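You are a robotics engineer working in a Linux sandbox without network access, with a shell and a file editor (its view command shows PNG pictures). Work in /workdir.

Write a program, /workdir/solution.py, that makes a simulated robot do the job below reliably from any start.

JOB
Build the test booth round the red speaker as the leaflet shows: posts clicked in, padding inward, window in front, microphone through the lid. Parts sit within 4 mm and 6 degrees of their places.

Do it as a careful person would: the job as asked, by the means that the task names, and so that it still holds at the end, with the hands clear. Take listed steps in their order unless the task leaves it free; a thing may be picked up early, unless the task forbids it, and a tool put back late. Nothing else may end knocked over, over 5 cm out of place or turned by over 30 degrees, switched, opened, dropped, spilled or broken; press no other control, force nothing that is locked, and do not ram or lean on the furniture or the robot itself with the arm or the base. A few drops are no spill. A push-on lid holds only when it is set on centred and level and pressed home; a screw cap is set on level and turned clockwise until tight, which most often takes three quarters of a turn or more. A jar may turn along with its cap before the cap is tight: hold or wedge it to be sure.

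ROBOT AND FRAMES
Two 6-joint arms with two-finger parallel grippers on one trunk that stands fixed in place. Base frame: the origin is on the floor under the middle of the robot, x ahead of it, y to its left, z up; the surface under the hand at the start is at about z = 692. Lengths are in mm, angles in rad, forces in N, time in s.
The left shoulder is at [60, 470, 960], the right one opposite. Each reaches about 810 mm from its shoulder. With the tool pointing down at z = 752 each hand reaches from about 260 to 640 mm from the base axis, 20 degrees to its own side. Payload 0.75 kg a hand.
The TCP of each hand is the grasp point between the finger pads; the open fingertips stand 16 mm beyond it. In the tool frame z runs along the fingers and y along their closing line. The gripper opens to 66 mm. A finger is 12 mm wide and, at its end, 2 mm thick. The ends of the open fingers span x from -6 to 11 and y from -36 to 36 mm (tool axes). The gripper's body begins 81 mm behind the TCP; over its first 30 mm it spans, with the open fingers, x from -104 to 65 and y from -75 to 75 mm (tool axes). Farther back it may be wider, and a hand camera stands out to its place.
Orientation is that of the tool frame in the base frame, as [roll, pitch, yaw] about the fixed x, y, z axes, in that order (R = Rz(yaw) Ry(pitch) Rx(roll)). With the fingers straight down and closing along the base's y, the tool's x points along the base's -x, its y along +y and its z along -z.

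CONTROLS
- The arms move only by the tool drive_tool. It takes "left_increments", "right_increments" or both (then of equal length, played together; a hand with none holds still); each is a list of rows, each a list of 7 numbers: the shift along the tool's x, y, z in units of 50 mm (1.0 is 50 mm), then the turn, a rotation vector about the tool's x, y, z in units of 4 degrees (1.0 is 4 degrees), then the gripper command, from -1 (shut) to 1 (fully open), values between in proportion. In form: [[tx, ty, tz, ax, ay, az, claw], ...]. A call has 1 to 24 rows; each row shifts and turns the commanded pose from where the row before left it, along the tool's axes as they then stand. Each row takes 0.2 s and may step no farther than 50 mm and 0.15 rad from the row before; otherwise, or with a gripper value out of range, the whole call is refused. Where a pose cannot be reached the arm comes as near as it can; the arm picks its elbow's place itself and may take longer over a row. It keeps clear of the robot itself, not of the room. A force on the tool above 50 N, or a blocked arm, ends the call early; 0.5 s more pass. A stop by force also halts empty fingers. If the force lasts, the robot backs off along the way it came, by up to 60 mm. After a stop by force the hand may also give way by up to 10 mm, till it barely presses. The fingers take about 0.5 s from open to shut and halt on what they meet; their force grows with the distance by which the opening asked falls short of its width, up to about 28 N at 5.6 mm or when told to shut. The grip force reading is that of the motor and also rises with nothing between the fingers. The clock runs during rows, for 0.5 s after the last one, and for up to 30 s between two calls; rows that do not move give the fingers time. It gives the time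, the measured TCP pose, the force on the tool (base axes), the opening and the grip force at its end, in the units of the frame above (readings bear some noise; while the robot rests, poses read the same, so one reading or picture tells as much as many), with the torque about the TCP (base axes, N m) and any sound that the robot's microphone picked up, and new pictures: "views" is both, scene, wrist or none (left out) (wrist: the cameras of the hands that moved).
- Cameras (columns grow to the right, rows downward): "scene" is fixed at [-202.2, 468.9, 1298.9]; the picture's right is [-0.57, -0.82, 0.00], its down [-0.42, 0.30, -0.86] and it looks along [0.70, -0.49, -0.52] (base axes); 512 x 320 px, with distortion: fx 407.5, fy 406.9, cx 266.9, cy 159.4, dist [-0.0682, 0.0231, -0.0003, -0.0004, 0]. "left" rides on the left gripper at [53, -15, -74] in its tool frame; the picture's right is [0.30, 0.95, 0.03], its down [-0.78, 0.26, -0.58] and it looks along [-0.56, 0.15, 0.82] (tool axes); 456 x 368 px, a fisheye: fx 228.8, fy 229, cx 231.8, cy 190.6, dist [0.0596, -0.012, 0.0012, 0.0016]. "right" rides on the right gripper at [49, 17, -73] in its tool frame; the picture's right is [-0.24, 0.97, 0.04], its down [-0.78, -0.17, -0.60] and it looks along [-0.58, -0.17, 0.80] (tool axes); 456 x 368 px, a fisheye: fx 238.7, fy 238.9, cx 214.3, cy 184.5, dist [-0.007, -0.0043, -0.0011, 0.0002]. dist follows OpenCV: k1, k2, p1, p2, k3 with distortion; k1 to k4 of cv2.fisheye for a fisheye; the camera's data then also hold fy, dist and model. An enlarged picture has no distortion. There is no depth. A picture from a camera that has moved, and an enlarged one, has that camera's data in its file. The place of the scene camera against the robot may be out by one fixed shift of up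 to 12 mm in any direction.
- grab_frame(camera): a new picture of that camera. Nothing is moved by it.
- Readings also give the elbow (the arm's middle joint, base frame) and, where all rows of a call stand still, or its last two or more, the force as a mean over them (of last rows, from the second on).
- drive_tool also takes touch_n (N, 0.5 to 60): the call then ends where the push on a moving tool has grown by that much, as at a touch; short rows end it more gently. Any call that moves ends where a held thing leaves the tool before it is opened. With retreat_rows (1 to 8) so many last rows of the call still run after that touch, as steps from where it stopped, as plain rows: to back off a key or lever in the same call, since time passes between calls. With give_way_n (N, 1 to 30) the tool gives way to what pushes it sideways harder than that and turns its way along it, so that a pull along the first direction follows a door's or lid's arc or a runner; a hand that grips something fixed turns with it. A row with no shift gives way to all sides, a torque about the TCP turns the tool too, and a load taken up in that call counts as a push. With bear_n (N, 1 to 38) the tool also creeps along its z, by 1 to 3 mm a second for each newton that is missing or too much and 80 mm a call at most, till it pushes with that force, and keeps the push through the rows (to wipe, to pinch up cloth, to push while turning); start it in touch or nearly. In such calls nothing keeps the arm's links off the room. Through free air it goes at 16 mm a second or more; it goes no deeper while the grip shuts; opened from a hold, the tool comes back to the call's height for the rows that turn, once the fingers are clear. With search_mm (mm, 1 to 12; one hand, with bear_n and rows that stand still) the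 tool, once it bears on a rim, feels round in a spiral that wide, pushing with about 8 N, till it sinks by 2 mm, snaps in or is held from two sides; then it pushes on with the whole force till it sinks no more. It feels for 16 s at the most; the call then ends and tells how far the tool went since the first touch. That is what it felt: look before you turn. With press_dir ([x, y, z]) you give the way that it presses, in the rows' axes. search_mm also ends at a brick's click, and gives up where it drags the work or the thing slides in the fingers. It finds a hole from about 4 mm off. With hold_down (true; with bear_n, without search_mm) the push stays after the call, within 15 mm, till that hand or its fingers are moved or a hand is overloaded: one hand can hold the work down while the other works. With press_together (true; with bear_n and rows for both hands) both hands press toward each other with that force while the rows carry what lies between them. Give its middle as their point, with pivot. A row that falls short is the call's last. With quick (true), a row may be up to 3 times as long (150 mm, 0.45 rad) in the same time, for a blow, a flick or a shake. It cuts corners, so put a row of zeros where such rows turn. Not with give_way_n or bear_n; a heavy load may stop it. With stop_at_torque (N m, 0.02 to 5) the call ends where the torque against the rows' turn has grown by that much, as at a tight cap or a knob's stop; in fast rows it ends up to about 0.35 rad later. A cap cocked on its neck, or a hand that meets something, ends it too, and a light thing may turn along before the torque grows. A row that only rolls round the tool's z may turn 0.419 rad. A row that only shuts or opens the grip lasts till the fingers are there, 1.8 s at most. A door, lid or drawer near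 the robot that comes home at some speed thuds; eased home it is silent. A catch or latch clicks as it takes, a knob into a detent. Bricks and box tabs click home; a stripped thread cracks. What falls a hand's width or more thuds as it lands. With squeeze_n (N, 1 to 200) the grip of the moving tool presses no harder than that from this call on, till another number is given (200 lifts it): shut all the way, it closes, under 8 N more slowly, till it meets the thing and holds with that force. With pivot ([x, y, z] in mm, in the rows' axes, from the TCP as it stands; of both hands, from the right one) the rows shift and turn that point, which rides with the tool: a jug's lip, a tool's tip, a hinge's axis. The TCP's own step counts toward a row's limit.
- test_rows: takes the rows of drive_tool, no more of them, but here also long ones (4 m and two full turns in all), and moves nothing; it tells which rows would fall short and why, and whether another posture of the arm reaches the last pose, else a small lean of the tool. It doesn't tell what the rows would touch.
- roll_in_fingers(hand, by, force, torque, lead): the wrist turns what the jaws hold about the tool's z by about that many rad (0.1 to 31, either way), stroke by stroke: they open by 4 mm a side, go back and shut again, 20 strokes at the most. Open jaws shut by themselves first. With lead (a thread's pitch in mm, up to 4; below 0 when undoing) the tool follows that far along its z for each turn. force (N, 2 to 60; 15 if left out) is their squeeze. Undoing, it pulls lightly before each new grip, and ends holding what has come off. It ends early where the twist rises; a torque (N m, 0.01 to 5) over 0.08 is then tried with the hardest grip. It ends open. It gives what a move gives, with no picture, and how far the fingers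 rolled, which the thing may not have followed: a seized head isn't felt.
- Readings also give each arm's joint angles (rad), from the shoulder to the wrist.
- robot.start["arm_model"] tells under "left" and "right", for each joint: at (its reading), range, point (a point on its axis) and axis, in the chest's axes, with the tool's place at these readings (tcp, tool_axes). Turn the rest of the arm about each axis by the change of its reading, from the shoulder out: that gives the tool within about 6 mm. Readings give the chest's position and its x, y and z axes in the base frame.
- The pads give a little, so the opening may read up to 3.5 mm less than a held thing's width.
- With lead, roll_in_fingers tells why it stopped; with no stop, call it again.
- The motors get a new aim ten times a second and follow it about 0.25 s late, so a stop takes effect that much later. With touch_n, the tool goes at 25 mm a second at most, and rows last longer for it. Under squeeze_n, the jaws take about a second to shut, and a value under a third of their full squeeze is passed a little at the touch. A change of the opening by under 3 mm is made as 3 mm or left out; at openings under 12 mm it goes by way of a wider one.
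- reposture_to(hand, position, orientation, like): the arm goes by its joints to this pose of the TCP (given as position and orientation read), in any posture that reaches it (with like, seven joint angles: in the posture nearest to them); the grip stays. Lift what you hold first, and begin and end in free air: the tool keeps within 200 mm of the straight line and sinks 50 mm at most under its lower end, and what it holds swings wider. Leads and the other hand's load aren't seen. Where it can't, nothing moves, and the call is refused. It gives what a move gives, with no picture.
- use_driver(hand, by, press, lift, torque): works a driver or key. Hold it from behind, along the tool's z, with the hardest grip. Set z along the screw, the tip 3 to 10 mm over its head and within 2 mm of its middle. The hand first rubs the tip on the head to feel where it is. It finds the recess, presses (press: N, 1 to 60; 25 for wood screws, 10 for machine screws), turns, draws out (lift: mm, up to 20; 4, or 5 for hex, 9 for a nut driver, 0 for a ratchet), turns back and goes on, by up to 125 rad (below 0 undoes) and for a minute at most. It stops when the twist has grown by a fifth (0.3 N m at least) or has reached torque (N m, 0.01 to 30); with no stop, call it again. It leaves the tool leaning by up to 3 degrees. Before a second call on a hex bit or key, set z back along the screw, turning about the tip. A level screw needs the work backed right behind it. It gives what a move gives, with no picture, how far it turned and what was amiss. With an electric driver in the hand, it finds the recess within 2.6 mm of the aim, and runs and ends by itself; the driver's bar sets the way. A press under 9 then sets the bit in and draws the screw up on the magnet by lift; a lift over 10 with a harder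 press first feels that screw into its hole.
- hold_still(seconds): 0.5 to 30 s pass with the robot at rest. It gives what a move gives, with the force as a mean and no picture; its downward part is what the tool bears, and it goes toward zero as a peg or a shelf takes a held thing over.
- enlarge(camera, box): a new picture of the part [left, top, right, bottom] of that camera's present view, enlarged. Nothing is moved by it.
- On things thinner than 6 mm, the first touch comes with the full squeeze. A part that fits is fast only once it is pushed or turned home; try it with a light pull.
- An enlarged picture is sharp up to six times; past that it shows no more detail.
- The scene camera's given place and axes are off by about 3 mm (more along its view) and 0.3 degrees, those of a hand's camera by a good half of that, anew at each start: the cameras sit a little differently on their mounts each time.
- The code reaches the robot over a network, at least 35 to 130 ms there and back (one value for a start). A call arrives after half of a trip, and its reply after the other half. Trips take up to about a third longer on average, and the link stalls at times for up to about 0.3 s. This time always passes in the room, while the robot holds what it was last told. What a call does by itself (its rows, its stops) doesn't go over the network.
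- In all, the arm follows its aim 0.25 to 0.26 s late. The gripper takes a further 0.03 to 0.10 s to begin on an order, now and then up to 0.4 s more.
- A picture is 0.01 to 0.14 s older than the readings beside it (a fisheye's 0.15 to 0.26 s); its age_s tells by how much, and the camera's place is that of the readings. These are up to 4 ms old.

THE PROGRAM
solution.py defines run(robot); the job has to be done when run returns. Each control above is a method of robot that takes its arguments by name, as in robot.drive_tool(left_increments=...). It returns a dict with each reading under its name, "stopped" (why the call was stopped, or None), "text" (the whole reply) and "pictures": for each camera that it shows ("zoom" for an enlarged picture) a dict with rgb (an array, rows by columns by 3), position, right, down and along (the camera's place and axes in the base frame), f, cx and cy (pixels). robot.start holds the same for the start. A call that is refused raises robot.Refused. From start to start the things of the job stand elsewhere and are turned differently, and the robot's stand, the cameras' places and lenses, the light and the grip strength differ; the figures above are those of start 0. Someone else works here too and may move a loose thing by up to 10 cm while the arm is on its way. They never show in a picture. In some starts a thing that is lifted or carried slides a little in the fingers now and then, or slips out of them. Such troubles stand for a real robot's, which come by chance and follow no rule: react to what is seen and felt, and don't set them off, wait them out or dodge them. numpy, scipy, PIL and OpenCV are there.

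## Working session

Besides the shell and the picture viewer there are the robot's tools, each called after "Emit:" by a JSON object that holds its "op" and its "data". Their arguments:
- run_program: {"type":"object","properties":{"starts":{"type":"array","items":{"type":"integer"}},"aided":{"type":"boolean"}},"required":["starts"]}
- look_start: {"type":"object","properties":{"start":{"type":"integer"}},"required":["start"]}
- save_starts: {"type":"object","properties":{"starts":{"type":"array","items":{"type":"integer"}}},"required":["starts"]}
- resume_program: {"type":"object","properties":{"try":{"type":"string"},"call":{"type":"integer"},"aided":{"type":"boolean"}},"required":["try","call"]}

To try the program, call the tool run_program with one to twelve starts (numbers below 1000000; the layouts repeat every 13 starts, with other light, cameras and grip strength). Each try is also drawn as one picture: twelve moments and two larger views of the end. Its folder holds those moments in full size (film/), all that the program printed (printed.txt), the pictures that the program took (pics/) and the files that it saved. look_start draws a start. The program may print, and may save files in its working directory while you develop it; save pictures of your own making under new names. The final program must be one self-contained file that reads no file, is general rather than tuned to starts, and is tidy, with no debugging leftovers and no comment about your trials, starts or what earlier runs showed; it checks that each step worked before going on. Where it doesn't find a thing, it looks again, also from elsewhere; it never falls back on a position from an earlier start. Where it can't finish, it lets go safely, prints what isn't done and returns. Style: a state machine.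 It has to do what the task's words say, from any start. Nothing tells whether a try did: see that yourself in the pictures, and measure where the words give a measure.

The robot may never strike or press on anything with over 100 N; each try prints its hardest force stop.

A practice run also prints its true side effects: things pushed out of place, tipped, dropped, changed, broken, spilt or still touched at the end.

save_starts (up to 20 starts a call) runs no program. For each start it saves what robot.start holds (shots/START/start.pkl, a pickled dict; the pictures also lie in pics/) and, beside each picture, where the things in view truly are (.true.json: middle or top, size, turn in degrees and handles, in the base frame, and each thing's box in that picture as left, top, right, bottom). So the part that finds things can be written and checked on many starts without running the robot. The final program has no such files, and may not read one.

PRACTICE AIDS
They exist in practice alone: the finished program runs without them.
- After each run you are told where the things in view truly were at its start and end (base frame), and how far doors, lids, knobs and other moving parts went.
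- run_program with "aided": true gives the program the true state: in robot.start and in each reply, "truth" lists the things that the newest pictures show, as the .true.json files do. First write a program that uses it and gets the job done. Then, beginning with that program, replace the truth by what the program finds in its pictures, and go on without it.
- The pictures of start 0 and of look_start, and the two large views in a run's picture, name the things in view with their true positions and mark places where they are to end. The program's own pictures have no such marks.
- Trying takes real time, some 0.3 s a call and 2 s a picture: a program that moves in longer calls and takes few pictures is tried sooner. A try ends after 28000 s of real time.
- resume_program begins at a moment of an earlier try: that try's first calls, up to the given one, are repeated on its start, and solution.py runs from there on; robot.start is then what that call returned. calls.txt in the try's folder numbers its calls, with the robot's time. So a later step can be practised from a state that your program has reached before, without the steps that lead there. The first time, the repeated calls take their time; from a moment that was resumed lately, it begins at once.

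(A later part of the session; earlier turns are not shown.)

```bash
cd /workdir && git add -A >/dev/null && git commit -qm "belief, arm, planner" ; cut -c1-170 runs/011_start0/dbg.txt | awk 'NR>=34' | grep -v "ok base" | head -230
```

```text
== sample block [ 0.  0. -5.] 0.1s call 53 (2.3, [('right', array([0.  , 0.  , 9.57]), array([ 0.34,  0.  , -0.94]))])
 reach [ 1.9 -1.   0.5  0.1  0.2 -0. ]
  fit 17 ok sample block 0.87/123 chi 2 [ 1.  -1.2  0.4] [ 0.  -0.   0.4] 0.07s
 at [-1.3 -1.2 -2.1 -0.3  0.6 -0.1]
  fit 18 ok sample block 0.84/109 chi 2 [-0.2  0.2  0. ] [-0.   0.   0.1] 0.02s
 at [ 1.  -0.9 -2.3 -0.1 -0.1 -0. ]
 at [ 0.6 -1.3 -2.3 -0.3  0.1 -0.2]
 at [-1.2 -2.  -2.  -0.3  0.2 -0.2]
 width 49.0 49.50685060497853 27.5 [-1.9 -1.9 -2.3 -0.2  0.2 -0.4]
 lifted 49.0 [ 0.08  0.68 -0.49 -0.1   0.34  0.19]
  fit 19 ok sample block 0.93/149 chi 2 [0.1 0.2 0.4] [-0.3 -0.4  0.3] 0.03s
  fit 21 ok sample block 0.91/85 chi 1 [0.1 0.1 0.3] [-0.1  0.2  0. ] 0.03s
 off [ 3.   -3.25 27.6  -0.26  0.33  0.2 ] tr 4.9 [-5.1 -8.   2.8]
  fit 23 ok sample block 0.96/83 chi 0 [0.1 0.  0.1] [-0.   0.1  0. ] 0.04s
 off [ 1.94 -5.18 14.51 -0.48  0.54  0.59] tr 4.9 [-5.6 -7.5  4.1]
 peck [ 1.7  -3.63 10.7  -0.21  0.17  0.43] [-0.38 -2.53  5.11 -0.48  0.41 -0.1 ] [-4.8 -6.2  7.3]
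  fit 25 ok sample block 0.99/76 chi 1 [ 0.  -0.1 -0.2] [ 0.1 -0.   0. ] 0.03s
 off [-0.26 -2.75  4.5  -0.43  0.42 -0.14] tr 4.9 [-4.8 -6.2  7.3]
 peck [ 1.6   1.36  4.3   0.33 -0.26 -0.2 ] [ 0.47  0.49  2.52 -0.04 -0.01  0.05] [-5.4 -7.4  3.2]
 down [ 0.47  0.49  2.52 -0.04 -0.01  0.05] [-5.4 -7.4  3.2] []
  fit 27 ok sample block 1.00/61 chi 0 [ 0.1 -0.  -0. ] [0. 0. 0.] 0.03s
 off [ 0.29 -0.02  2.5  -0.3   0.24  0.15] tr 4.9 [ 5.9 10.3 -4.1]
 final [ 0.06  0.4   0.26  0.11  0.08 -0.12]
== speaker [0.  0.  9.5] 0.4s call 89 (0.1, [('right', array([ 0.,  0., 32.]), array([ 0.17,  0.  , -0.98]))])
 reach [ 1.5 -1.9 -1.3 -0.2 -0.   0. ]
  fit 29 ok speaker 0.87/111 chi 1 [ 0.2 -0.7 -0.2] [0.1 0.  0.7] 0.09s
 at [ 1.   0.3  1.3  0.3 -0.3 -0. ]
  fit 30 ok speaker 0.84/123 chi 5 [-0.1  0.3  0. ] [-0.  -0.  -0.1] 0.02s
 at [-0.   0.   0.2 -0.  -0.  -0.2]
 width 43.8 44.22585066750753 27.8 [ 1.1  0.2  0.4  0.2 -0.2 -0.2]
 lifted 43.8 [ 0.16 -0.44  0.15 -0.59 -0.42  0.85]
  fit 31 ok speaker 0.66/120 chi 11 [-2.5  2.5 -1.1] [ 1.2  1.2 -0. ] 0.06s
  fit 33 ok speaker 0.58/81 chi 3 [ 2.3 -1.6 -2.1] [-0.7 -1.1  0. ] 0.15s
 off [ 3.85 -0.36 12.32 -0.59 -1.   -0.05] tr 0.0 [-6.9 -9.3  0.4]
  fit 35 ok speaker 0.57/70 chi 1 [ 0.3 -0.3  0.1] [-0.2 -0.3  0. ] 0.08s
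 off [ 1.09  0.99  5.14 -0.16 -0.31  0.15] tr 0.0 [1.4 0.6 1.7]
 peck [ 0.51  2.05  2.42  0.07 -0.02 -0.32] [-0.25  2.45 -0.66  0.28  0.32 -0.32] [-0.5 -0.9  4.8]
 down [-0.25  2.45 -0.66  0.28  0.32 -0.32] [-0.5 -0.9  4.8] []
  fit 37 ok speaker 0.77/48 chi 1 [ 0.2 -0.2  0. ] [-0.1 -0.2  0. ] 0.07s
 off [-0.34  2.1  -0.58  0.31  0.46 -0.46] tr 0.0 [ 8.   9.9 -2.1]
 final [-0.02  1.23 -0.74 -0.25 -0.23  0.01]
== post [-66.1 -66.1   0. ] 0.3s call 118 (0.1, [('left', array([ 0.,  0., 72.]), array([ 0.17,  0.  , -0.98]))])
 reach [1.2 1.2 0.2 0.  0.1 0.1]
  fit 39 ok post 0.94/225 chi 10 [-0.7  1.6 -1.1] [-0.  -0.   0.3] 0.12s
 at [-0.6  1.6 -1.9  0.1  0.2  0.3]
  fit 40 ok post 0.93/259 chi 2 [0.2 0.1 0. ] [-0. -0. -0.] 0.03s
 at [ 0.2  2.2 -1.7  0.3  0.2  0.2]
 at [ 0.9  1.3 -1.6 -0.  -0.1  0.5]
 at [ 0.3  1.6 -1.7  0.1  0.1  0.5]
 width 17.3 17.674117842491913 27.7 [ 0.1  1.7 -1.5  0.2  0.2  0.5]
 lifted 17.3 [ 0.05 -0.16  0.48 -0.01 -0.23 -0.32]
  fit 41 ok post 0.66/131 chi 6 [-0.8 -2.4  0.1] [-0.8  0.9  0.3] 0.07s
  fit 43 ok post 0.89/129 chi 4 [-0.1  0.3  0.6] [-0.1  0.   0.1] 0.04s
 off [-3.59 -2.4  28.82 -0.32  0.26 -0.73] tr 12.6 [-10.2   8.7   0.8]
  fit 45 ok post 0.87/137 chi 2 [-0.   0.1  0.3] [0.  0.1 0.2] 0.04s
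 off [ 0.7  -5.05 23.87 -0.85 -0.48 -0.34] tr 12.6 [-1.2  0.9  1.8]
 peck [-1.82 -0.37 15.23 -0.05 -0.13 -0.35] [-2.28 -0.14 11.05 -0.14  0.27 -0.14] [-9.1  9.4  8.9]
  fit 47 ok post 0.85/136 chi 1 [-0.1  0.   0.1] [0.1 0.1 0. ] 0.04s
 off [-2.98  0.22 11.31 -0.07  0.47 -0.06] tr 12.6 [-9.1  9.4  8.9]
 peck [-2.63  2.69 12.23  0.61  0.32 -0.28] [-0.01  0.7   7.26  0.2   0.11  0.  ] [-5.4  5.6  1.5]
 down [0.31 0.22 0.34 0.15 0.12 0.06] [-1.   0.6  4.2] []
 press 8.0 [0.45 0.24 0.06 0.27 0.22 0.27] [ 2.7 -4.9 13. ] [] 17.3
 press 15.5 [ 0.52  0.58 -0.1   0.56  0.32  0.25] [-5.1  3.9 17.6] [] 17.3
 press 23.0 [ 0.15  2.79 -0.96  1.25  0.17 -0.08] [-0.9 -0.1 25.7] [] 17.3
 press 30.5 [ 0.17  2.21 -1.87  1.24 -0.   -0.1 ] [ 4.6 -6.9 31.7] ['heard: snap'] 17.3
['stopped', 'text', 'time', 'chest position', 'chest axes', 'heard', 'truth', 'pictures']
  fit 49 ok post 0.87/119 chi 8 [ 0.3 -1.  -0. ] [-0.8 -0.1 -0.1] 0.04s
 off [-0.26  1.31 -1.22  1.03  0.32  0.06] tr 12.6 [-13.7  16.2   5.5]
 final [ 0.13  0.19 -1.33  0.06 -0.16 -0.77]
== post [ 66.1 -66.1   0. ] 0.3s call 156 (0.0, [('left', array([ 0.,  0., 72.]), array([ 0.,  0., -1.]))])
 reach [ 2.3  1.2  2.1 -0.1 -0.3  0. ]
  fit 51 ok post 0.90/236 chi 11 [ 1.   0.9 -1.1] [ 0.  -0.1  0.5] 0.11s
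 at [ 0.3  2.1  0.3  0.1 -0.3  0.2]
  fit 52 ok post 0.93/302 chi 7 [-0.1  0.1  0.2] [-0.   0.  -0.1] 0.03s
 at [-0.3  2.5  0.2  0.1  0.   0.3]
 at [-1.3  2.   0.4  0.3  0.2  0.3]
 at [-0.5  0.6  1.   0.   0.  -0.3]
 width 17.3 17.67094005360626 27.8 [-1.5  0.4  1.1  0.1  0.3 -0.5]
 lifted 17.3 [ 0.   -1.03  1.03  0.4  -0.27 -0.25]
  fit 53 ok post 0.97/129 chi 2 [-0.5 -0.5 -0.4] [-0.   0.5  0.3] 0.03s
  fit 55 ok post 0.77/79 chi 0 [ 0.  -0.2  0.1] [-0.  0.  0.] 0.08s
 off [-3.29 -0.04 25.58  0.36  0.14 -0.15] tr 12.5 [-6.6 10.1  0.6]
  fit 57 ok post 0.81/78 chi 0 [0.  0.1 0.2] [ 0.1  0.  -0. ] 0.04s
 off [-0.38 -0.36 17.06  0.28 -0.15 -0.13] tr 12.5 [0.9 0.5 1.9]
 peck [-0.16 -0.23 15.8   0.18 -0.12 -0.11] [-0.    0.24  7.44  0.06  0.11 -0.05] [ 1.5 -1.4  1.4]
 down [-0.55  0.12 -0.08  0.06  0.16 -0.04] [-0.3  1.2  6.1] []
 press 8.0 [-0.5   0.21 -0.11 -0.05  0.4   0.01] [ 5.2 -7.6  5.2] [] 17.3
 press 15.5 [-0.24  0.4  -0.12  0.07  0.5   0.18] [ 5.8 -7.8 12.2] [] 17.3
 press 23.0 [-0.03  0.46 -0.22  0.07  0.51  0.07] [ 5.5 -7.3 18.1] [] 17.3
 press 30.5 [-0.25  0.29 -1.53  0.07  0.56  0.07] [ 7.  -9.1 23. ] ['heard: snap'] 17.3
['stopped', 'text', 'time', 'chest position', 'chest axes', 'heard', 'truth', 'pictures']
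  fit 59 ok post 0.89/64 chi 0 [ 0.  -0.2  0. ] [-0.1 -0.  -0. ] 0.04s
 off [-0.29  0.3  -1.1   0.13  0.49  0.14] tr 12.5 [ 5.8 -9.5 -1.3]
 final [-0.21  0.1  -1.02  0.06 -0.02  0.18]
== post [66.1 66.1  0. ] 0.2s call 194 (0.4, [('left', array([ 0.,  0., 72.]), array([ 0.34,  0.  , -0.94]))])
 reach [-1.6  0.2 -0.9 -0.1 -0.1 -0.1]
  fit 61 ok post 0.85/224 chi 2 [ 1.9  0.1 -0.3] [-0.   0.   0.2] 0.03s
 at [-0.   0.6  0.3 -0.2  0.1 -0.2]
  fit 62 ok post 0.90/246 chi 9 [-0.  -0.2 -0.2] [-0.  0.  0.] 0.03s
 width 17.3 17.67106996257221 27.5 [ 1.   0.7  0.8 -0.2  0.1  0.1]
 lifted 17.3 [-0.12 -0.39 -0.07  0.36  0.21 -0.36]
  fit 63 ok post 0.88/135 chi 1 [-1.6 -0.1  0.5] [-0.2  1.3 -0.3] 0.03s
  fit 65 ok post 0.90/134 chi 6 [ 0.8 -0.   1. ] [ 0.1 -0.3  0.3] 0.04s
 off [ 0.34 -2.71 28.73 -0.09 -0.26  0.35] tr 12.5 [-7.8 15.   1.6]
  fit 67 ok post 0.91/132 chi 1 [-0.1  0.   0.1] [ 0.  -0.   0.1] 0.04s
 off [ 0.7  -1.18 17.58  0.14 -0.    0.39] tr 12.5 [ 2.1 -2.   1.8]
 peck [ 2.41 -1.18 12.82  0.03 -0.25  0.49] [ 0.28 -0.09  8.51  0.07  0.17 -0.14] [-4.6 10.1  2. ]
 down [-0.44 -0.7   1.29 -0.03  0.29 -0.21] [-2.6  3.8  3.9] []
 press 8.0 [ 1.4  -0.19  1.4  -0.18  0.2  -0.84] [-1.6 -0.2  4.2] [] 17.3
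 press 15.5 [ 4.4  -0.77  0.65 -0.83 -0.8  -1.32] [-0.1 -2.5 12.2] [] 17.3
 press 23.0 [ 5.55 -0.6   0.46 -0.95 -1.08 -1.28] [ 3.3 -6.7 15.9] ['heard: snap'] 17.3
['stopped', 'text', 'time', 'chest position', 'chest axes', 'heard', 'truth', 'pictures']
  fit 69 ok post 0.88/104 chi 3 [-0.5  0.1 -0.5] [ 0.   0.1 -0. ] 0.04s
 off [ 4.12 -0.21 -0.28 -0.81 -1.04 -1.23] tr 12.5 [ 1.1 -1.6 -4.7]
 final [-0.01  0.07 -1.08  0.02  0.18 -1.02]
== post [-66.1  66.1   0. ] 0.2s call 228 (3.0, [('left', array([ 0.,  0., 88.]), array([ 0.64,  0.  , -0.77]))])
 reach [-0.8 -2.   2.  -0.2 -0.2  0.1]
  fit 71 ok post 0.86/194 chi 2 [ 0.4  1.2 -0.5] [-0.  -0.   1.1] 0.09s
 at [ 0.1 -1.   1.5  0.  -0.   0.3]
  fit 72 ok post 0.90/220 chi 3 [-0.  -0.2 -0. ] [-0.   0.   0.6] 0.03s
 at [-0.3 -0.6  0.3 -0.3 -0.1  0.1]
 width 17.3 17.66968309070133 28.1 [ 0.  -0.4 -0.  -0.3 -0.1  0.4]
 lifted 17.3 [-0.   -0.34  0.36  0.67 -0.06 -1.04]
  fit 73 ok post 0.96/150 chi 2 [ 1.1 -0.5  0.2] [-0.4 -0.8  0.1] 0.03s
  fit 75 ok post 0.93/175 chi 5 [0.1 0.1 0.7] [ 0.3  0.  -0.1] 0.04s
 off [ 4.76  2.12 25.83  0.62 -0.03  0.41] tr 12.4 [-11.3  12.    1.1]
  fit 77 ok post 0.94/172 chi 1 [-0.   0.1  0.3] [ 0.  -0.  -0.1] 0.04s
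 off [ 3.26  4.34 12.51  0.59  0.04  0.45] tr 12.4 [ 4.3 -3.6  1.4]
 peck [ 2.49  3.06 13.12  0.33  0.18  0.53] [ 2.93  0.1  12.11 -0.49 -0.3  -0.07] [ 3.5 -4.1  2.6]
  fit 79 ok post 0.95/174 chi 1 [ 0.  -0.   0.3] [ 0.1 -0.  -0.1] 0.04s
 off [ 2.45  0.07 12.42 -0.52 -0.14 -0.15] tr 12.4 [ 3.5 -4.1  2.6]
 peck [ 0.81  3.42 12.6   0.4   0.09 -0.21] [ 3.11 -0.15 12.6  -0.42 -0.22  0.1 ] [-10.4  10.    3.3]
  fit 81 ok post 0.98/173 chi 1 [-0.   0.1  0.1] [ 0.  -0.  -0.1] 0.04s
 off [ 2.83 -0.16 12.53 -0.44 -0.07  0.01] tr 12.4 [-10.4  10.    3.3]
 peck [ 3.21  2.33 12.89  0.14 -0.13  0.43] [ 2.48 -1.03 14.7  -0.71 -0.14  0.05] [-0.8  1.   2.3]
  fit 83 ok post 0.95/175 chi 1 [ 0.1 -0.2 -0.1] [ 0.  -0.  -0.1] 0.04s
 off [ 2.32 -0.7  14.6  -0.71 -0.08 -0.01] tr 12.4 [-0.8  1.   2.3]
 peck [ 0.45  3.06 14.01  0.53  0.26  0.17] [ 2.6  -2.3  12.39 -0.94 -0.49  0.07] [ 3.9 -1.2  1.9]
  fit 85 ok post 0.98/175 chi 1 [-0.   0.3  0.2] [ 0.1 -0.  -0.1] 0.04s
 off [ 2.13 -2.34 13.09 -0.9  -0.33 -0.07] tr 12.4 [ 3.9 -1.2  1.9]
 peck [-1.32  2.39 12.96  0.53  0.22 -0.03] [ 1.32 -2.32 12.89 -0.72 -0.25  0.31] [-8.8  8.   3. ]
  fit 87 ok post 0.98/176 chi 1 [-0.  -0.2 -0.2] [-0.1 -0.  -0.1] 0.04s
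 off [ 1.01 -2.63 13.02 -0.92 -0.15  0.24] tr 12.4 [-8.8  8.   3. ]
 peck [ 0.73 -4.14 23.03 -1.18 -0.44 -0.16] [ 1.76 -2.5  15.98 -0.72 -0.54 -0.08] [-7.7  7.4  2.4]
  fit 89 ok post 0.97/177 chi 1 [ 0.1 -0.1  0.2] [ 0. -0. -0.] 0.04s
 off [ 1.34 -2.41 16.   -0.78 -0.39 -0.21] tr 12.4 [-7.7  7.4  2.4]
 peck [-0.77  1.35 14.2   0.2   0.16 -0.1 ] [ 0.27  0.17  9.99 -0.16 -0.13  0.22] [-9.1 10.2  2.1]
 down [ 0.57 -1.47  2.24 -0.37 -0.32 -0.06] [-11.6  12.2   5.2] []
 press 8.0 [ 0.67  0.74  2.1   0.74 -2.   -1.38] [ 10.  -10.9   2.4] [] 17.3
 press 15.5 [ 2.05  4.07  1.46  1.93 -3.36 -2.37] [ 2.  -4.7 11.1] ['heard: snap'] 17.3
['stopped', 'text', 'time', 'chest position', 'chest axes', 'heard', 'truth', 'pictures']
  fit 91 ok post 0.76/161 chi 4 [ 0.  -1.2 -0. ] [-0.4 -0.   0. ] 0.10s
 off [ 1.68  3.53  1.71  1.9  -3.57 -2.71] tr 12.4 [-7.1  8.5 -5.6]
 final [ 0.12  0.13 -1.01  0.1  -0.14 -1.24]
== padded wall [66.1 -0.  -0. ] 0.5s call 285 (0.1, [('left', array([ 0.,  0., 92.]), array([ 0.17,  0.  , -0.98]))])
 reach [ 0.1 -2.6  2.8 -0.3 -0.2 -0.2]
  fit 93 ok padded wall 0.95/81 chi 0 [-0.2  0.8  0.1] [-0.2 -0.   0.5] 0.02s
 at [ 1.3 -1.6  1.2 -0.4 -0.2 -0.2]
  fit 94 ok padded wall 0.92/61 chi 1 [ 0.2 -0.1  0.1] [ 0.  0. -0.] 0.02s
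 at [ 1.  -1.3  1.1 -0.4 -0.1 -0.2]
 at [ 0.8  0.8  0.3  0.  -0.2 -0. ]
 width 3.4 4.2825421539564745 28.4 [ 0.6  0.9  0.3  0.  -0.2  0.1]
 lifted 3.4 [-0.07 -0.33  0.21  0.09 -0.36  0.28]
  fit 95 ok padded wall 0.95/61 chi 0 [-0.6 -0.4  0.1] [-0.1  0.3 -0.1] 0.02s
  fit 97 ok padded wall 0.84/88 chi 3 [-0.2  0.1  1.1] [ 0.1 -0.   0.1] 0.03s
 off [ -2.25   0.31 112.61  -0.24   0.23   0.23] tr 97.3 [-7.2 13.1 -2.1]
  fit 99 ok padded wall 0.84/94 chi 1 [-0.1  0.1 -0. ] [ 0. -0.  0.] 0.04s
 off [-1.95 -0.11 99.13 -0.22  0.22  0.33] tr 97.3 [ 2.2 -2.   2.3]
 peck [-3.66 -0.23 96.85 -0.27  0.71  0.28] [ 0.97  0.46 91.25  0.03 -0.23 -0.15] [ 1.8 -2.8  2. ]
 down [ 1.    0.55  1.15 -0.09  0.05 -0.07] [-0.8  2.8  9.3] []
 press 8.0 [ 0.44  0.34  1.11 -0.31  0.45 -0.3 ] [-2.7  6.2 12.4] [] 3.4
 press 15.5 [ 0.04  0.59  0.81 -0.19  0.57 -0.28] [ 1.  -2.7 22. ] [] 3.4
  fit 101 ok padded wall 0.60/73 chi 5 [0.8 0.2 0.4] [ 0.1 -0.7  0. ] 0.09s
 off [ 0.28 -0.57  1.43 -0.54  0.32 -0.47] tr 97.3 [-11.3  19.9   3.4]
 final [ 0.21 -0.12  1.1  -0.15  0.06  0.  ]
== padded wall [ 0.  66.1 -0. ] 0.6s call 320 (4.9, [('left', array([50.,  0., 92.]), array([-0.87,  0.  , -0.5 ])), ('right', array([-18.,   0.,  92.]), array([ 0.,  0.,
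 reach [-0.4  0.8  0.5  0.5 -0.2  0.5]
  fit 103 ok padded wall 0.97/67 chi 2 [ 0.6  0.3 -0.6] [-0.2 -0.   0. ] 0.02s
 at [-1.1  0.5 -0.5  0.3 -0.1  0.4]
  fit 104 ok padded wall 0.95/64 chi 1 [0.1 0.2 0. ] [ 0.  -0.   0.1] 0.02s
 at [-0.8  0.5 -0.5  0.3 -0.2  0.3]
 width 3.4 4.28236824640986 27.9 [-0.2  1.2  0.1  0.2 -0.3  0.2]
 lifted 3.4 [ 0.14 -0.36  0.19 -0.37  0.1   0.12]
  fit 105 ok padded wall 0.86/66 chi 8 [-5.4 -0.3  2.6] [-0.3  2.5  0.5] 0.02s
 reach [ 1.6 -2.3 -5.4 -0.5  0.  -0.1]
  fit 106 ok padded wall 1.00/80 chi 2 [ 0.3  0.4 -0.4] [ 0.3 -0.3 -0.1] 0.02s
 at [ 0.9  1.6  0.9  0.3 -0.2 -0. ]
  fit 107 ok padded wall 0.89/53 chi 10 [-1.9 -0.1 -2.6] [-0.1  0.3 -0. ] 0.03s
 at [ 0.7  1.   1.   0.3 -0.   0.1]
 at [ 0.8  0.3  0.3  0.3  0.1 -0.3]
 width 3.4 4.282987137361792 28.4 [ 0.4  0.1 -0.1  0.2  0.2 -0.1]
 lifted 3.4 [ 0.08 -0.05  0.11  0.07  0.01 -0.4 ]
  fit 108 ok padded wall 0.83/64 chi 2 [-0.6  0.2  0.1] [-0.1  0.1  0.7] 0.02s
  fit 110 ok padded wall 0.82/111 chi 5 [-0.  -0.1  0.3] [ 0.1 -0.9 -0.2] 0.04s
 off [ -5.04   0.01 110.82   0.6    0.19   0.61] tr 97.3 [-7.2 -8.5 -2.4]
  fit 112 ok padded wall 0.84/106 chi 0 [-0.1  0.  -0. ] [ 0.  -0.2 -0.1] 0.04s
 off [ -2.39   2.4  101.9    0.42   0.47   0.55] tr 97.3 [-8.  -8.7 -1.5]
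 peck [ -0.43   3.16 101.57   0.54  -0.1    0.79] [-0.63 -0.01 91.36 -0.25  0.22  0.07] [0.4 0.9 3.3]
 down [ 1.84 -0.5   1.    0.13 -0.48 -0.07] [1.8 2.9 6.9] []
 press 8.0 [ 2.13 -0.23  0.95  0.35 -0.66 -0.08] [6.1 8.1 5.9] [] 3.4
 press 15.5 [ 2.46 -0.56  0.79  0.35 -0.77 -0.08] [-1.7 -0.1 13.1] [] 3.4
  fit 114 ok padded wall 0.73/44 chi 3 [ 1.   0.1 -0.3] [-0.  -0.4  0. ] 0.09s
 off [ 3.34  0.28  0.64  0.53 -1.26 -0.11] tr 97.3 [ 8.9 11.3 -0.6]
 final [ 0.13  0.36 -0.69 -0.17  0.02 -0.26]
== padded wall [-66.1   0.   -0. ] 0.4s call 368 (0.4, [('left', array([ 0.,  0., 92.]), array([-0.5 ,  0.  , -0.87]))])
 reach [ 2.9  3.6 -1.2  0.  -0.5  0.4]
  fit 116 ok padded wall 1.00/58 chi 5 [-4.4  0.8  0.1] [-0.3 -0.   1. ] 0.06s
 at [ 2.8  4.   3.   0.3 -0.6 -0.1]
  fit 117 FAILED padded wall 0.27/59 chi 1 [0.1 0.1 0. ] [-0.1 -0.   0.1] 0.05s
 at [ 3.1  3.   2.9 -0.  -0.4  0.4]
 at [ 4.7  2.3  2.9 -0.4 -0.6  0.9]
 at [ 2.   1.4  2.1 -0.3 -0.1  0.1]
 width 3.4 4.282850779962576 27.5 [ 2.8 -0.8  2.3 -0.1 -0.5  0.1]
 lifted 3.4 [ 1.17 -1.25 -0.41 -1.13  0.25  1.23]
  fit 118 ok padded wall 0.96/56 chi 18 [-5.6 -1.3  0.6] [-1.   1.3  0.4] 0.05s
  fit 120 ok padded wall 0.73/108 chi 5 [-0.1  0.2 -0.6] [ 0.1 -0.5 -0.1] 0.09s
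 off [ -2.05   6.92 105.29   0.5   -0.93  -0.77] tr 97.3 [-3.4  2.8  1.6]
  fit 122 ok padded wall 0.66/110 chi 1 [-0.2  0.1 -0.1] [ 0.1 -0.  -0. ] 0.09s
 off [-1.18  4.93 96.98  0.62 -0.37 -0.53] tr 97.3 [ 11.1 -11.7  -0.4]
 peck [-2.29  3.27 96.52  0.12  0.13 -0.45] [-2.55  1.22 95.82  0.12  0.41  0.13] [ 5.9 -6.9  6.5]
  fit 124 ok padded wall 0.59/110 chi 1 [-0.1  0.  -0.1] [0.1 0.  0. ] 0.10s
 off [-2.36  1.96 95.87  0.3   0.45  0.13] tr 97.3 [ 5.9 -6.9  6.5]
 peck [ 0.82 -0.47 98.66 -0.06 -0.29  0.47] [-0.49 -1.04 93.01 -0.37  0.15  0.16] [ 0.4 -1.2  2.1]
 down [-0.38 -0.14  0.56  0.09  0.07  0.19] [-2.2  0.6  2.9] []
 press 8.0 [ 2.74 -0.59 -0.04 -0.56 -0.9  -0.14] [-1.5 -1.8  2.1] [] 3.4
 press 15.5 [ 3.84 -1.59 -0.18 -1.51 -1.55 -0.72] [ 2.6 -6.8  8.9] [] 3.4
  fit 126 ok padded wall 0.73/22 chi 2 [-0.4  0.  -0.3] [ 0.   0.3 -0. ] 0.08s
 off [ 3.29 -1.62 -0.3  -1.51 -1.03 -0.72] tr 97.3 [ 3.6 -2.3 -4.4]
 final [ 0.1   0.18 -1.22 -0.21  0.11  0.1 ]
== window [ -0.  -66.1  -0. ] 0.5s call 404 (0.1, [('left', array([ 0.,  0., 92.]), array([ 0.17,  0.  , -0.98]))])bash: git: command not found
```

```bash
cd /workdir && ls && wc -l src/*.py exp/*.py && cat src/a_geom.py src/b_picture.py
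```

```text
build.py
cal2.pkl
dev.py
ed.py
exp
layouts.pkl
old
pics
runs
shots
show_true.py
solution.py
src
start0
tile.py
v
    79 src/a_geom.py
    60 src/b_picture.py
   205 src/c_shapes.py
    91 src/d_belief.py
   244 src/e_fit.py
    69 src/f_chain.py
   191 src/g_arm.py
    85 src/h_parts.py
   123 src/i_space.py
   153 src/j_plan.py
    96 src/k_sight.py
    16 exp/a4.py
    17 exp/a5.py
    21 exp/a6.py
    19 exp/a7.py
    53 exp/bundle.py
    20 exp/cal.py
    27 exp/e2.py
    40 exp/e3.py
    32 exp/e4.py
    17 exp/e5.py
    14 exp/e6.py
    26 exp/e7.py
    88 exp/e8.py
    17 exp/err.py
    43 exp/err2.py
    20 exp/lag.py
    18 exp/lag2.py
    20 exp/lay.py
     0 exp/laydata.py
    52 exp/lib0.py
    18 exp/lib1.py
    44 exp/lib2.py
    14 exp/plan_test.py
    24 exp/pnp0.py
    24 exp/reach.py
    17 exp/stiff.py
    14 exp/sync.py
    27 exp/t1.py
  2138 total
import itertools
import math

import cv2
import numpy as np
from scipy.linalg import block_diag
from scipy.sparse.csgraph import dijkstra
from scipy.spatial import ConvexHull
from scipy.spatial.distance import cdist
from scipy.spatial.transform import Rotation

X, Y, Z = np.eye(3)
DEG = math.pi / 180


# ---------------------------------------------------------------- geometry

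def rot(vector):
    return cv2.Rodrigues(np.asarray(vector, float))[0]


def rotvec(matrix):
    return Rotation.from_matrix(matrix).as_rotvec()


def pose(position=(0, 0, 0), axes=None):
    out = np.eye(4)
    out[:3, 3] = position
    if axes is not None:
        out[:3, :3] = axes
    return out


def upright(position, yaw):
    return pose(position, rot(Z * yaw))


def inv(frame):
    return pose(-frame[:3, :3].T @ frame[:3, 3], frame[:3, :3].T)


def apply(frame, points):
    return np.asarray(points, float) @ frame[:3, :3].T + frame[:3, 3]


def shifted(frame, by):
    return pose(frame[:3, 3] + by, frame[:3, :3])


def unit(vector):
    vector = np.asarray(vector, float)
    return vector / np.maximum(np.linalg.norm(vector, axis=-1, keepdims=True), 1e-12)


def norm(vector):
    return float(np.linalg.norm(vector))


def wrap(angle, period=2 * math.pi):
    return (angle + period / 2) % period - period / 2


def yaw_of(frame):
    return math.atan2(frame[1, 0] - frame[0, 1], frame[0, 0] + frame[1, 1])


def tilt_of(frame):
    return math.acos(np.clip(frame[2, 2], -1, 1))


def between(a, b, share):
    turn = rotvec(a[:3, :3].T @ b[:3, :3])
    return pose(a[:3, 3] + share * (b[:3, 3] - a[:3, 3]), a[:3, :3] @ rot(turn * share))


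def tool_axes(heading, lean=0.0):
    """Fingers down, leaning by `lean` toward `heading`, closing level and across it."""
    return rot(Z * heading) @ rot(-Y * lean) @ np.diag([-1.0, 1.0, -1.0])


# ---------------------------------------------------------------- pictures

BLURS = (7.0, 4.7, 3.2, 2.2, 1.5, 1.0)


class Picture:
    """A picture with its lens, the camera's place as it was read (`frame`) and as it is believed (`camera`)."""

    def __init__(self, data, camera=None):
        self.camera, self.known_slopes = camera, {}
        self.rgb = np.asarray(data["rgb"], np.float32)
        self.size = np.array(self.rgb.shape[1::-1])
        self.f = np.array([data["f"], data.get("fy", data["f"])], float)
        self.centre = np.array([data["cx"], data["cy"]], float) - 0.5
        self.fisheye = data.get("model") == "fisheye"
        self.dist = np.asarray(data.get("dist", np.zeros(5)), float)
        u, _, vt = np.linalg.svd(np.array([data["right"], data["down"], data["along"]], float).T)
        self.frame = pose(data["position"], u @ vt)

    def project(self, points):
        """Pixels of points given in the camera's frame."""
        k = self.dist
        flat, depth = points[..., :2], points[..., 2:]
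        if self.fisheye:
            radius = np.maximum(np.linalg.norm(flat, axis=-1, keepdims=True), 1e-9)
            angle = np.arctan2(radius, depth)
            a2 = np.minimum(angle, 1.4) ** 2
            flat = flat / radius * angle * (1 + a2 * (k[0] + a2 * (k[1] + a2 * (k[2] + a2 * k[3]))))
        else:
            flat = flat / np.maximum(depth, 1.0)
            if k.any():
                r2 = np.minimum((flat ** 2).sum(-1, keepdims=True), 1.5)
                skew = np.array([k[3], k[2]])
                flat = flat * (1 + r2 * (k[0] + r2 * (k[1] + r2 * k[4])) + 2 * (flat @ skew)[..., None]) + r2 * skew
        return flat * self.f + self.centre

    def rays(self, pixels):
        """Unit rays, in the camera's frame, through pixels."""
        pixels = np.asarray(pixels, float)
        matrix = np.array([[self.f[0], 0, self.centre[0]], [0, self.f[1], self.centre[1]], [0, 0, 1]])
        straighten = cv2.fisheye.undistortPoints if self.fisheye else cv2.undistortPoints
        flat = straighten(np.ascontiguousarray(pixels.reshape(-1, 1, 2)), matrix, self.dist).reshape(pixels.shape)
        return unit(np.concatenate([flat, np.ones_like(flat[..., :1])], -1))

    def inside(self, pixels, border=3):
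        return np.all((pixels > border) & (pixels < self.size - 1 - border), axis=-1)

    def slopes(self, blur):
        """Change of log colour along columns and rows, scaled so that a sharp step gives its height."""
        if blur not in self.known_slopes:
            smooth = cv2.GaussianBlur(np.log(self.rgb + 12), (0, 0), blur)
            gain = 2.5 * math.hypot(blur, 0.9) / 8
            self.known_slopes[blur] = [cv2.Sobel(smooth, -1, *order, scale=gain) for order in ((1, 0), (0, 1))]
        return self.known_slopes[blur]


def sample(image, pixels, border=cv2.BORDER_REPLICATE):
    return cv2.remap(image, np.asarray(pixels, np.float32), None, cv2.INTER_LINEAR, borderMode=border)
```

```bash
cd /workdir && cat src/c_shapes.py src/d_belief.py
```

```text
# ---------------------------------------------------------------- shapes of the parts
# Proportions of the kit. Its true size is these times a width and a height factor found in the pictures.

BASE_HALF, BASE_HIGH, BASE_SIDE = 95.0, 24.0, 22.7
SOCKET_AT, SOCKET_HALF = 66.1, 7.4
POCKET_HALF, POCKET_DEEP = (45.9, 28.85), 5.0
BLOCK_HALF, BLOCK_HIGH = (44.8, 27.8), 14.5
SPEAKER_RADIUS, SPEAKER_HIGH = 24.8, 48.0
POST_HALF, POST_CORE, POST_SLOT, POST_HIGH = 9.9, 4.72, 3.26, 101.7
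PEG_HALF, PEG_LONG = 6.5, 13.0
WALL_HALF, WALL_THICK, WALL_HIGH = 59.6, 4.8, 100.0
PAD_HALF, PAD_THICK, PAD_FOOT, PAD_TOP = 48.0, 12.0, 24.0, 82.0
LID_HALF, LID_HIGH, COLLAR_RADIUS, COLLAR_TOP, BORE_RADIUS = 80.35, 10.6, 16.8, 34.4, 7.5
MIC_RADIUS, MIC_HIGH, STEM_RADIUS, STEM_LONG = 10.9, 96.2, 6.1, 46.2
CAP_RADIUS, CAP_FOOT = 9.0, 92.0
RACK_HALF, RACK_HIGH, RACK_FLOOR = (140.25, 120.2), 25.7, 3.6
BOARD_HIGH = 7.0

CORNERS = np.array([(-1, -1), (1, -1), (1, 1), (-1, 1)], float)

# How log colour changes from outside an edge to inside it; ANY takes every change.
ANY = (0.0, 0.0, 0.0)
DARK = (-0.45, -0.4, -0.3)
LIGHT = (0.4, 0.4, 0.35)
GREEN = (-1.0, 1.1, -0.15)
RED = (0.9, -0.8, -0.1)
ORANGE = (1.0, -0.3, -0.5)


class Shape:
    """Edges to look for, convex solids that hide them and boxes to keep clear of. z is up."""

    def __init__(self):
        self.edges = []     # ends, normals of the two faces, their widths, tints as outline and as crease
        self.drums = []     # radius, foot, top, tint
        self.solids = []    # corner points, plane normals, plane offsets
        self.boxes = []     # middle, half size
        self.low, self.high = np.full(3, np.inf), np.full(3, -np.inf)

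    def bulk(self, half, foot, top, middle=(0, 0)):
        self.boxes.append((np.array([*middle, (foot + top) / 2]), np.array([*half * np.ones(2), (top - foot) / 2])))

    def corners(self):
        return np.array(list(itertools.product(*zip(self.low, self.high))))

    def ball(self):
        return (self.low + self.high) / 2, norm(self.high - self.low) / 2

    def span(self, points):
        self.low, self.high = np.min([self.low, *points], axis=0), np.max([self.high, *points], axis=0)

    def edge(self, a, b, first, second, widths, outline, crease):
        self.edges.append(np.concatenate([a, b, first, second, widths, outline, crease]).astype(float))
        self.span([a, b])

    def solid(self, points):
        points = np.asarray(points, float)
        planes = np.unique(ConvexHull(points).equations.round(6), axis=0)
        self.solids.append((points, planes[:, :3], -planes[:, 3]))
        self.span(points)

    def cuboid(self, low, high):
        self.solid([(x, y, z) for x in (low[0], high[0]) for y in (low[1], high[1]) for z in (low[2], high[2])])

    def rim(self, outline, z, up, widths, tint, crease, hole=False):
        """Level edges round an anticlockwise outline, at its top (up = 1) or its foot (up = -1)."""
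        for a, b in zip(outline, np.roll(outline, -1, 0)):
            side = unit([b[1] - a[1], a[0] - b[0], 0]) * (-1 if hole else 1)
            self.edge([*a, z], [*b, z], Z * up, side, widths, tint, crease)

    def prism(self, outline, foot, top, tint, crease=ANY, footed=True, across=20.0):
        """Edges of an upright prism on an anticlockwise outline."""
        outline = np.asarray(outline, float)
        self.rim(outline, top, 1, (across, top - foot), tint, crease)
        if footed:
            self.rim(outline, foot, -1, (across, top - foot), tint, crease)
        for before, here, after in zip(np.roll(outline, 1, 0), outline, np.roll(outline, -1, 0)):
            a, b = here - before, after - here
            if a[0] * b[1] - a[1] * b[0] > 0:
                self.edge([*here, foot], [*here, top], unit([a[1], -a[0], 0]), unit([b[1], -b[0], 0]),
                          (norm(a), norm(b)), tint, ANY)

    def box(self, half, foot, top, tint, crease=ANY, footed=True):
        self.prism(CORNERS * half, foot, top, tint, crease, footed, 2 * min(half))
        self.cuboid((-half[0], -half[1], foot), (*half, top))
        self.bulk(half, foot, top)

    def drum(self, radius, foot, top, tint, crease=ANY, footed=True, topped=True):
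        if topped:
            self.rim(circle(radius), top, 1, (radius, top - foot), tint, crease)
        if footed:
            self.rim(circle(radius), foot, -1, (radius, top - foot), tint, crease)
        self.drums.append((radius, foot, top, tint))
        self.solid([(*p, z) for p in circle(radius * 0.99, 12) for z in (foot, top)])
        self.bulk(0.9 * radius, foot, top)


def circle(radius, sides=24):
    angles = np.arange(sides) * 2 * math.pi / sides
    return np.stack([np.cos(angles), np.sin(angles)], 1) * radius * (1.006 if sides == 24 else 1)


def base_shape():
    """Origin in the middle of the top face, x along the pocket."""
    shape = Shape()
    shape.prism(CORNERS * BASE_HALF, -BASE_SIDE, 0, DARK, LIGHT)
    for corner in CORNERS:
        shape.rim(corner * SOCKET_AT + CORNERS * SOCKET_HALF, 0, 1, (20, 60), LIGHT, LIGHT, hole=True)
    shape.rim(CORNERS * POCKET_HALF, 0, 1, (20, POCKET_DEEP), -np.array(ORANGE), LIGHT, hole=True)
    for sign in (-1, 1):
        shape.cuboid((sign * POCKET_HALF[0], -BASE_HALF, -BASE_HIGH), (sign * BASE_HALF, BASE_HALF, 0))
        shape.cuboid((-BASE_HALF, sign * POCKET_HALF[1], -BASE_HIGH), (BASE_HALF, sign * BASE_HALF, 0))
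    shape.bulk(BASE_HALF, -BASE_HIGH, 0)
    return shape


def block_shape():
    shape = Shape()
    shape.box(BLOCK_HALF, 0, BLOCK_HIGH, ANY)
    return shape


def speaker_shape():
    shape = Shape()
    shape.drum(SPEAKER_RADIUS, 0, SPEAKER_HIGH, RED)
    return shape


def post_shape():
    """Origin at the shoulder above the peg."""
    shape = Shape()
    h, c, s = POST_HALF, POST_CORE, POST_SLOT
    quarter = np.array([(h, -s), (c, -s), (c, s), (h, s), (h, h)])
    shape.prism(np.concatenate([quarter @ rot(Z * k * math.pi / 2)[:2, :2].T for k in range(4)]),
                0, POST_HIGH, ANY, across=h - s)
    shape.cuboid((-c, -c, 0), (c, c, POST_HIGH))
    for corner in CORNERS:
        shape.cuboid((*corner * s, 0), (*corner * h, POST_HIGH))
    shape.bulk(h, -PEG_LONG, POST_HIGH)
    return shape


def pane_shape(padded):
    """Origin in the middle of the lower edge, x along it, the padding toward +y."""
    shape = Shape()
    half = (WALL_HALF, WALL_THICK / 2)
    if padded:
        shape.box(half, 0, WALL_HIGH, GREEN)
        shape.cuboid((-PAD_HALF - 1, half[1], PAD_FOOT - 1), (PAD_HALF + 1, half[1] + PAD_THICK + 1, PAD_TOP + 1))
        shape.bulk((PAD_HALF, PAD_THICK / 2), PAD_FOOT, PAD_TOP, (0, half[1] + PAD_THICK / 2))
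    else:
        shape.prism(CORNERS * half, 0, WALL_HIGH, ANY, across=WALL_THICK)
        shape.bulk(half, 0, WALL_HIGH)
    return shape


def lid_shape():
    shape = Shape()
    shape.box((LID_HALF, LID_HALF), 0, LID_HIGH, GREEN, LIGHT)
    shape.drum(COLLAR_RADIUS, LID_HIGH, COLLAR_TOP, DARK)
    shape.rim(circle(BORE_RADIUS), COLLAR_TOP, 1, (9, 60), LIGHT, LIGHT, hole=True)
    return shape


def microphone_shape():
    """Origin at the tip of the stem."""
    shape = Shape()
    shape.drum(STEM_RADIUS, 0, STEM_LONG, ANY, topped=False)
    shape.drum(MIC_RADIUS, STEM_LONG, CAP_FOOT, ANY, topped=False)
    shape.rim(circle(CAP_RADIUS), MIC_HIGH, 1, (CAP_RADIUS, 60), ANY, ANY)
    return shape


def slab_shape(high):
    """The rack or the board: origin in the middle of the top face, x along the row of posts."""
    shape = Shape()
    shape.box(RACK_HALF, -high, 0, ANY)
    return shape


def hand_shape(opening):
    """What a hand may hide, in the tool frame."""
    shape = Shape()
    for sign in (-1, 1):
        shape.solid([(side * x, sign * (opening / 2 + y), z) for z, x, thick in ((18, 7.5, 4), (-45, 31, 22), (-58, 36, 23))
                     for side in (-1, 1) for y in (-1, thick)])
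        shape.cuboid((-25, sign * opening / 2, -58), (25, sign * (opening / 2 + 22), -81))
    shape.cuboid((-24, -77, -110), (26, 77, -80))
    shape.cuboid((-32, -38, -230), (32, 38, -110))
    shape.cuboid((-125, -30, -155), (-32, 30, -110))
    return shape


def hand_balls(opening, camera):
    """Balls (x, y, z, radius) that fill a hand, in the tool frame; those of the fingers come first."""
    finger = ((3, 2, 13, 3), (5.5, 3, 5, 4.5), (8.5, 4.5, -6, 6), (11, 6.5, -18, 8), (14, 8.5, -32, 10),
              (21, 10, -53, 13), (6, 10, -50, 12), (13, 10, -72, 14))
    balls = [(side * x, sign * (opening / 2 + y), z, r) for x, y, z, r in finger for side in (-1, 1) for sign in (-1, 1)]
    balls += [(0, y, -98, 25) for y in (-58, -30, 0, 30, 58)] + [(24, y, -106, 15) for y in (-55, -20, 20, 55)]
    balls += [(*camera + (7, 0, -9), 17), (0, 0, -138, 42), (0, 0, -185, 44), (-50, 0, -135, 20), (-95, 0, -133, 38)]
    return np.array(balls, float)


FINGER_BALLS = 32


# ---------------------------------------------------------------- what is known of the scene

class Belief:
    """All uncertain quantities, six numbers to each member, with one covariance (mm, degrees, percent)."""

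    def __init__(self):
        self.members, self.covariance = [], np.zeros((0, 0))
        self.size = Offsets(self, (5, 7, 0, 0, 0, 0))

    @property
    def scale(self):
        return 1 + self.size.local[[0, 0, 1]] / 100

    def add(self, member):
        self.members.append(member)
        self.covariance = block_diag(self.covariance, np.zeros((6, 6)))
        return slice(len(self.covariance) - 6, len(self.covariance))

    def saved(self):
        return [member.local for member in self.members], self.covariance.copy()

    def restore(self, saved):
        for member, local in zip(self.members, saved[0]):
            member.local = local
        self.covariance = saved[1].copy()


class Offsets:
    """Six uncertain numbers."""

    def __init__(self, belief, spread):
        self.belief, self.local = belief, np.zeros(6)
        self.rows = belief.add(self)
        self.doubt(spread)

    def nudged(self, start, change):
        return start + change

    def doubt(self, spread, afresh=False, about=None):
        """Adds a spread, taken along the axes of the frame `about` (as seen from this member) if one is given."""
        covariance = self.belief.covariance
        if afresh:
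            covariance[self.rows] = covariance[:, self.rows] = 0
        ways = np.diag(np.asarray(spread, float))
        if about is not None:
            ways = ways @ twists_of(about) / (1, 1, 1, DEG, DEG, DEG)
        covariance[self.rows, self.rows] += ways.T @ ways

    def spread(self):
        return np.sqrt(np.abs(np.diag(self.belief.covariance)[self.rows]))


class Node(Offsets):
    """An uncertain frame that may carry a shape. `local` is its place on its parent, counted from `seat`."""

    def __init__(self, belief, shape=None, parent=None, local=None, spread=(0,) * 6, seat=(0, 0, 0), scaled=True):
        super().__init__(belief, spread)
        self.shape, self.scaled = shape, scaled
        self.parent, self.seat = parent, np.asarray(seat, float)
        self.local = np.eye(4) if local is None else local

    @property
    def scale(self):
        return self.belief.scale if self.scaled else np.ones(3)

    def put(self, parent, local, spread, seat=(0, 0, 0), about=None):
        self.parent, self.local, self.seat = parent, local, np.asarray(seat, float)
        self.doubt(spread, True, about)

    def nudged(self, start, change):
        return start @ pose(change[:3], rot(change[3:] * DEG))

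    def world(self):
        own = shifted(self.local, self.seat * self.belief.scale)
        return own if self.parent is None else self.parent.world() @ own

    def at(self, point=(0, 0, 0)):
        """Where a point given in kit units lies in the base frame."""
        return apply(self.world(), np.asarray(point, float) * self.scale)

    def motions(self):
        """The members that this frame's place depends on, each with its six twists in the base frame."""
        return [(self, twists_of(self.world()))] + ([] if self.parent is None else self.parent.motions())


def twists_of(frame):
    """Rows of speed at the origin and spin: for 1 mm along, then 1 degree about, each axis of the frame."""
    axes = frame[:3, :3].T
    return np.block([[axes, np.zeros((3, 3))], [np.cross(frame[:3, 3], axes) * DEG, axes * DEG]])
```

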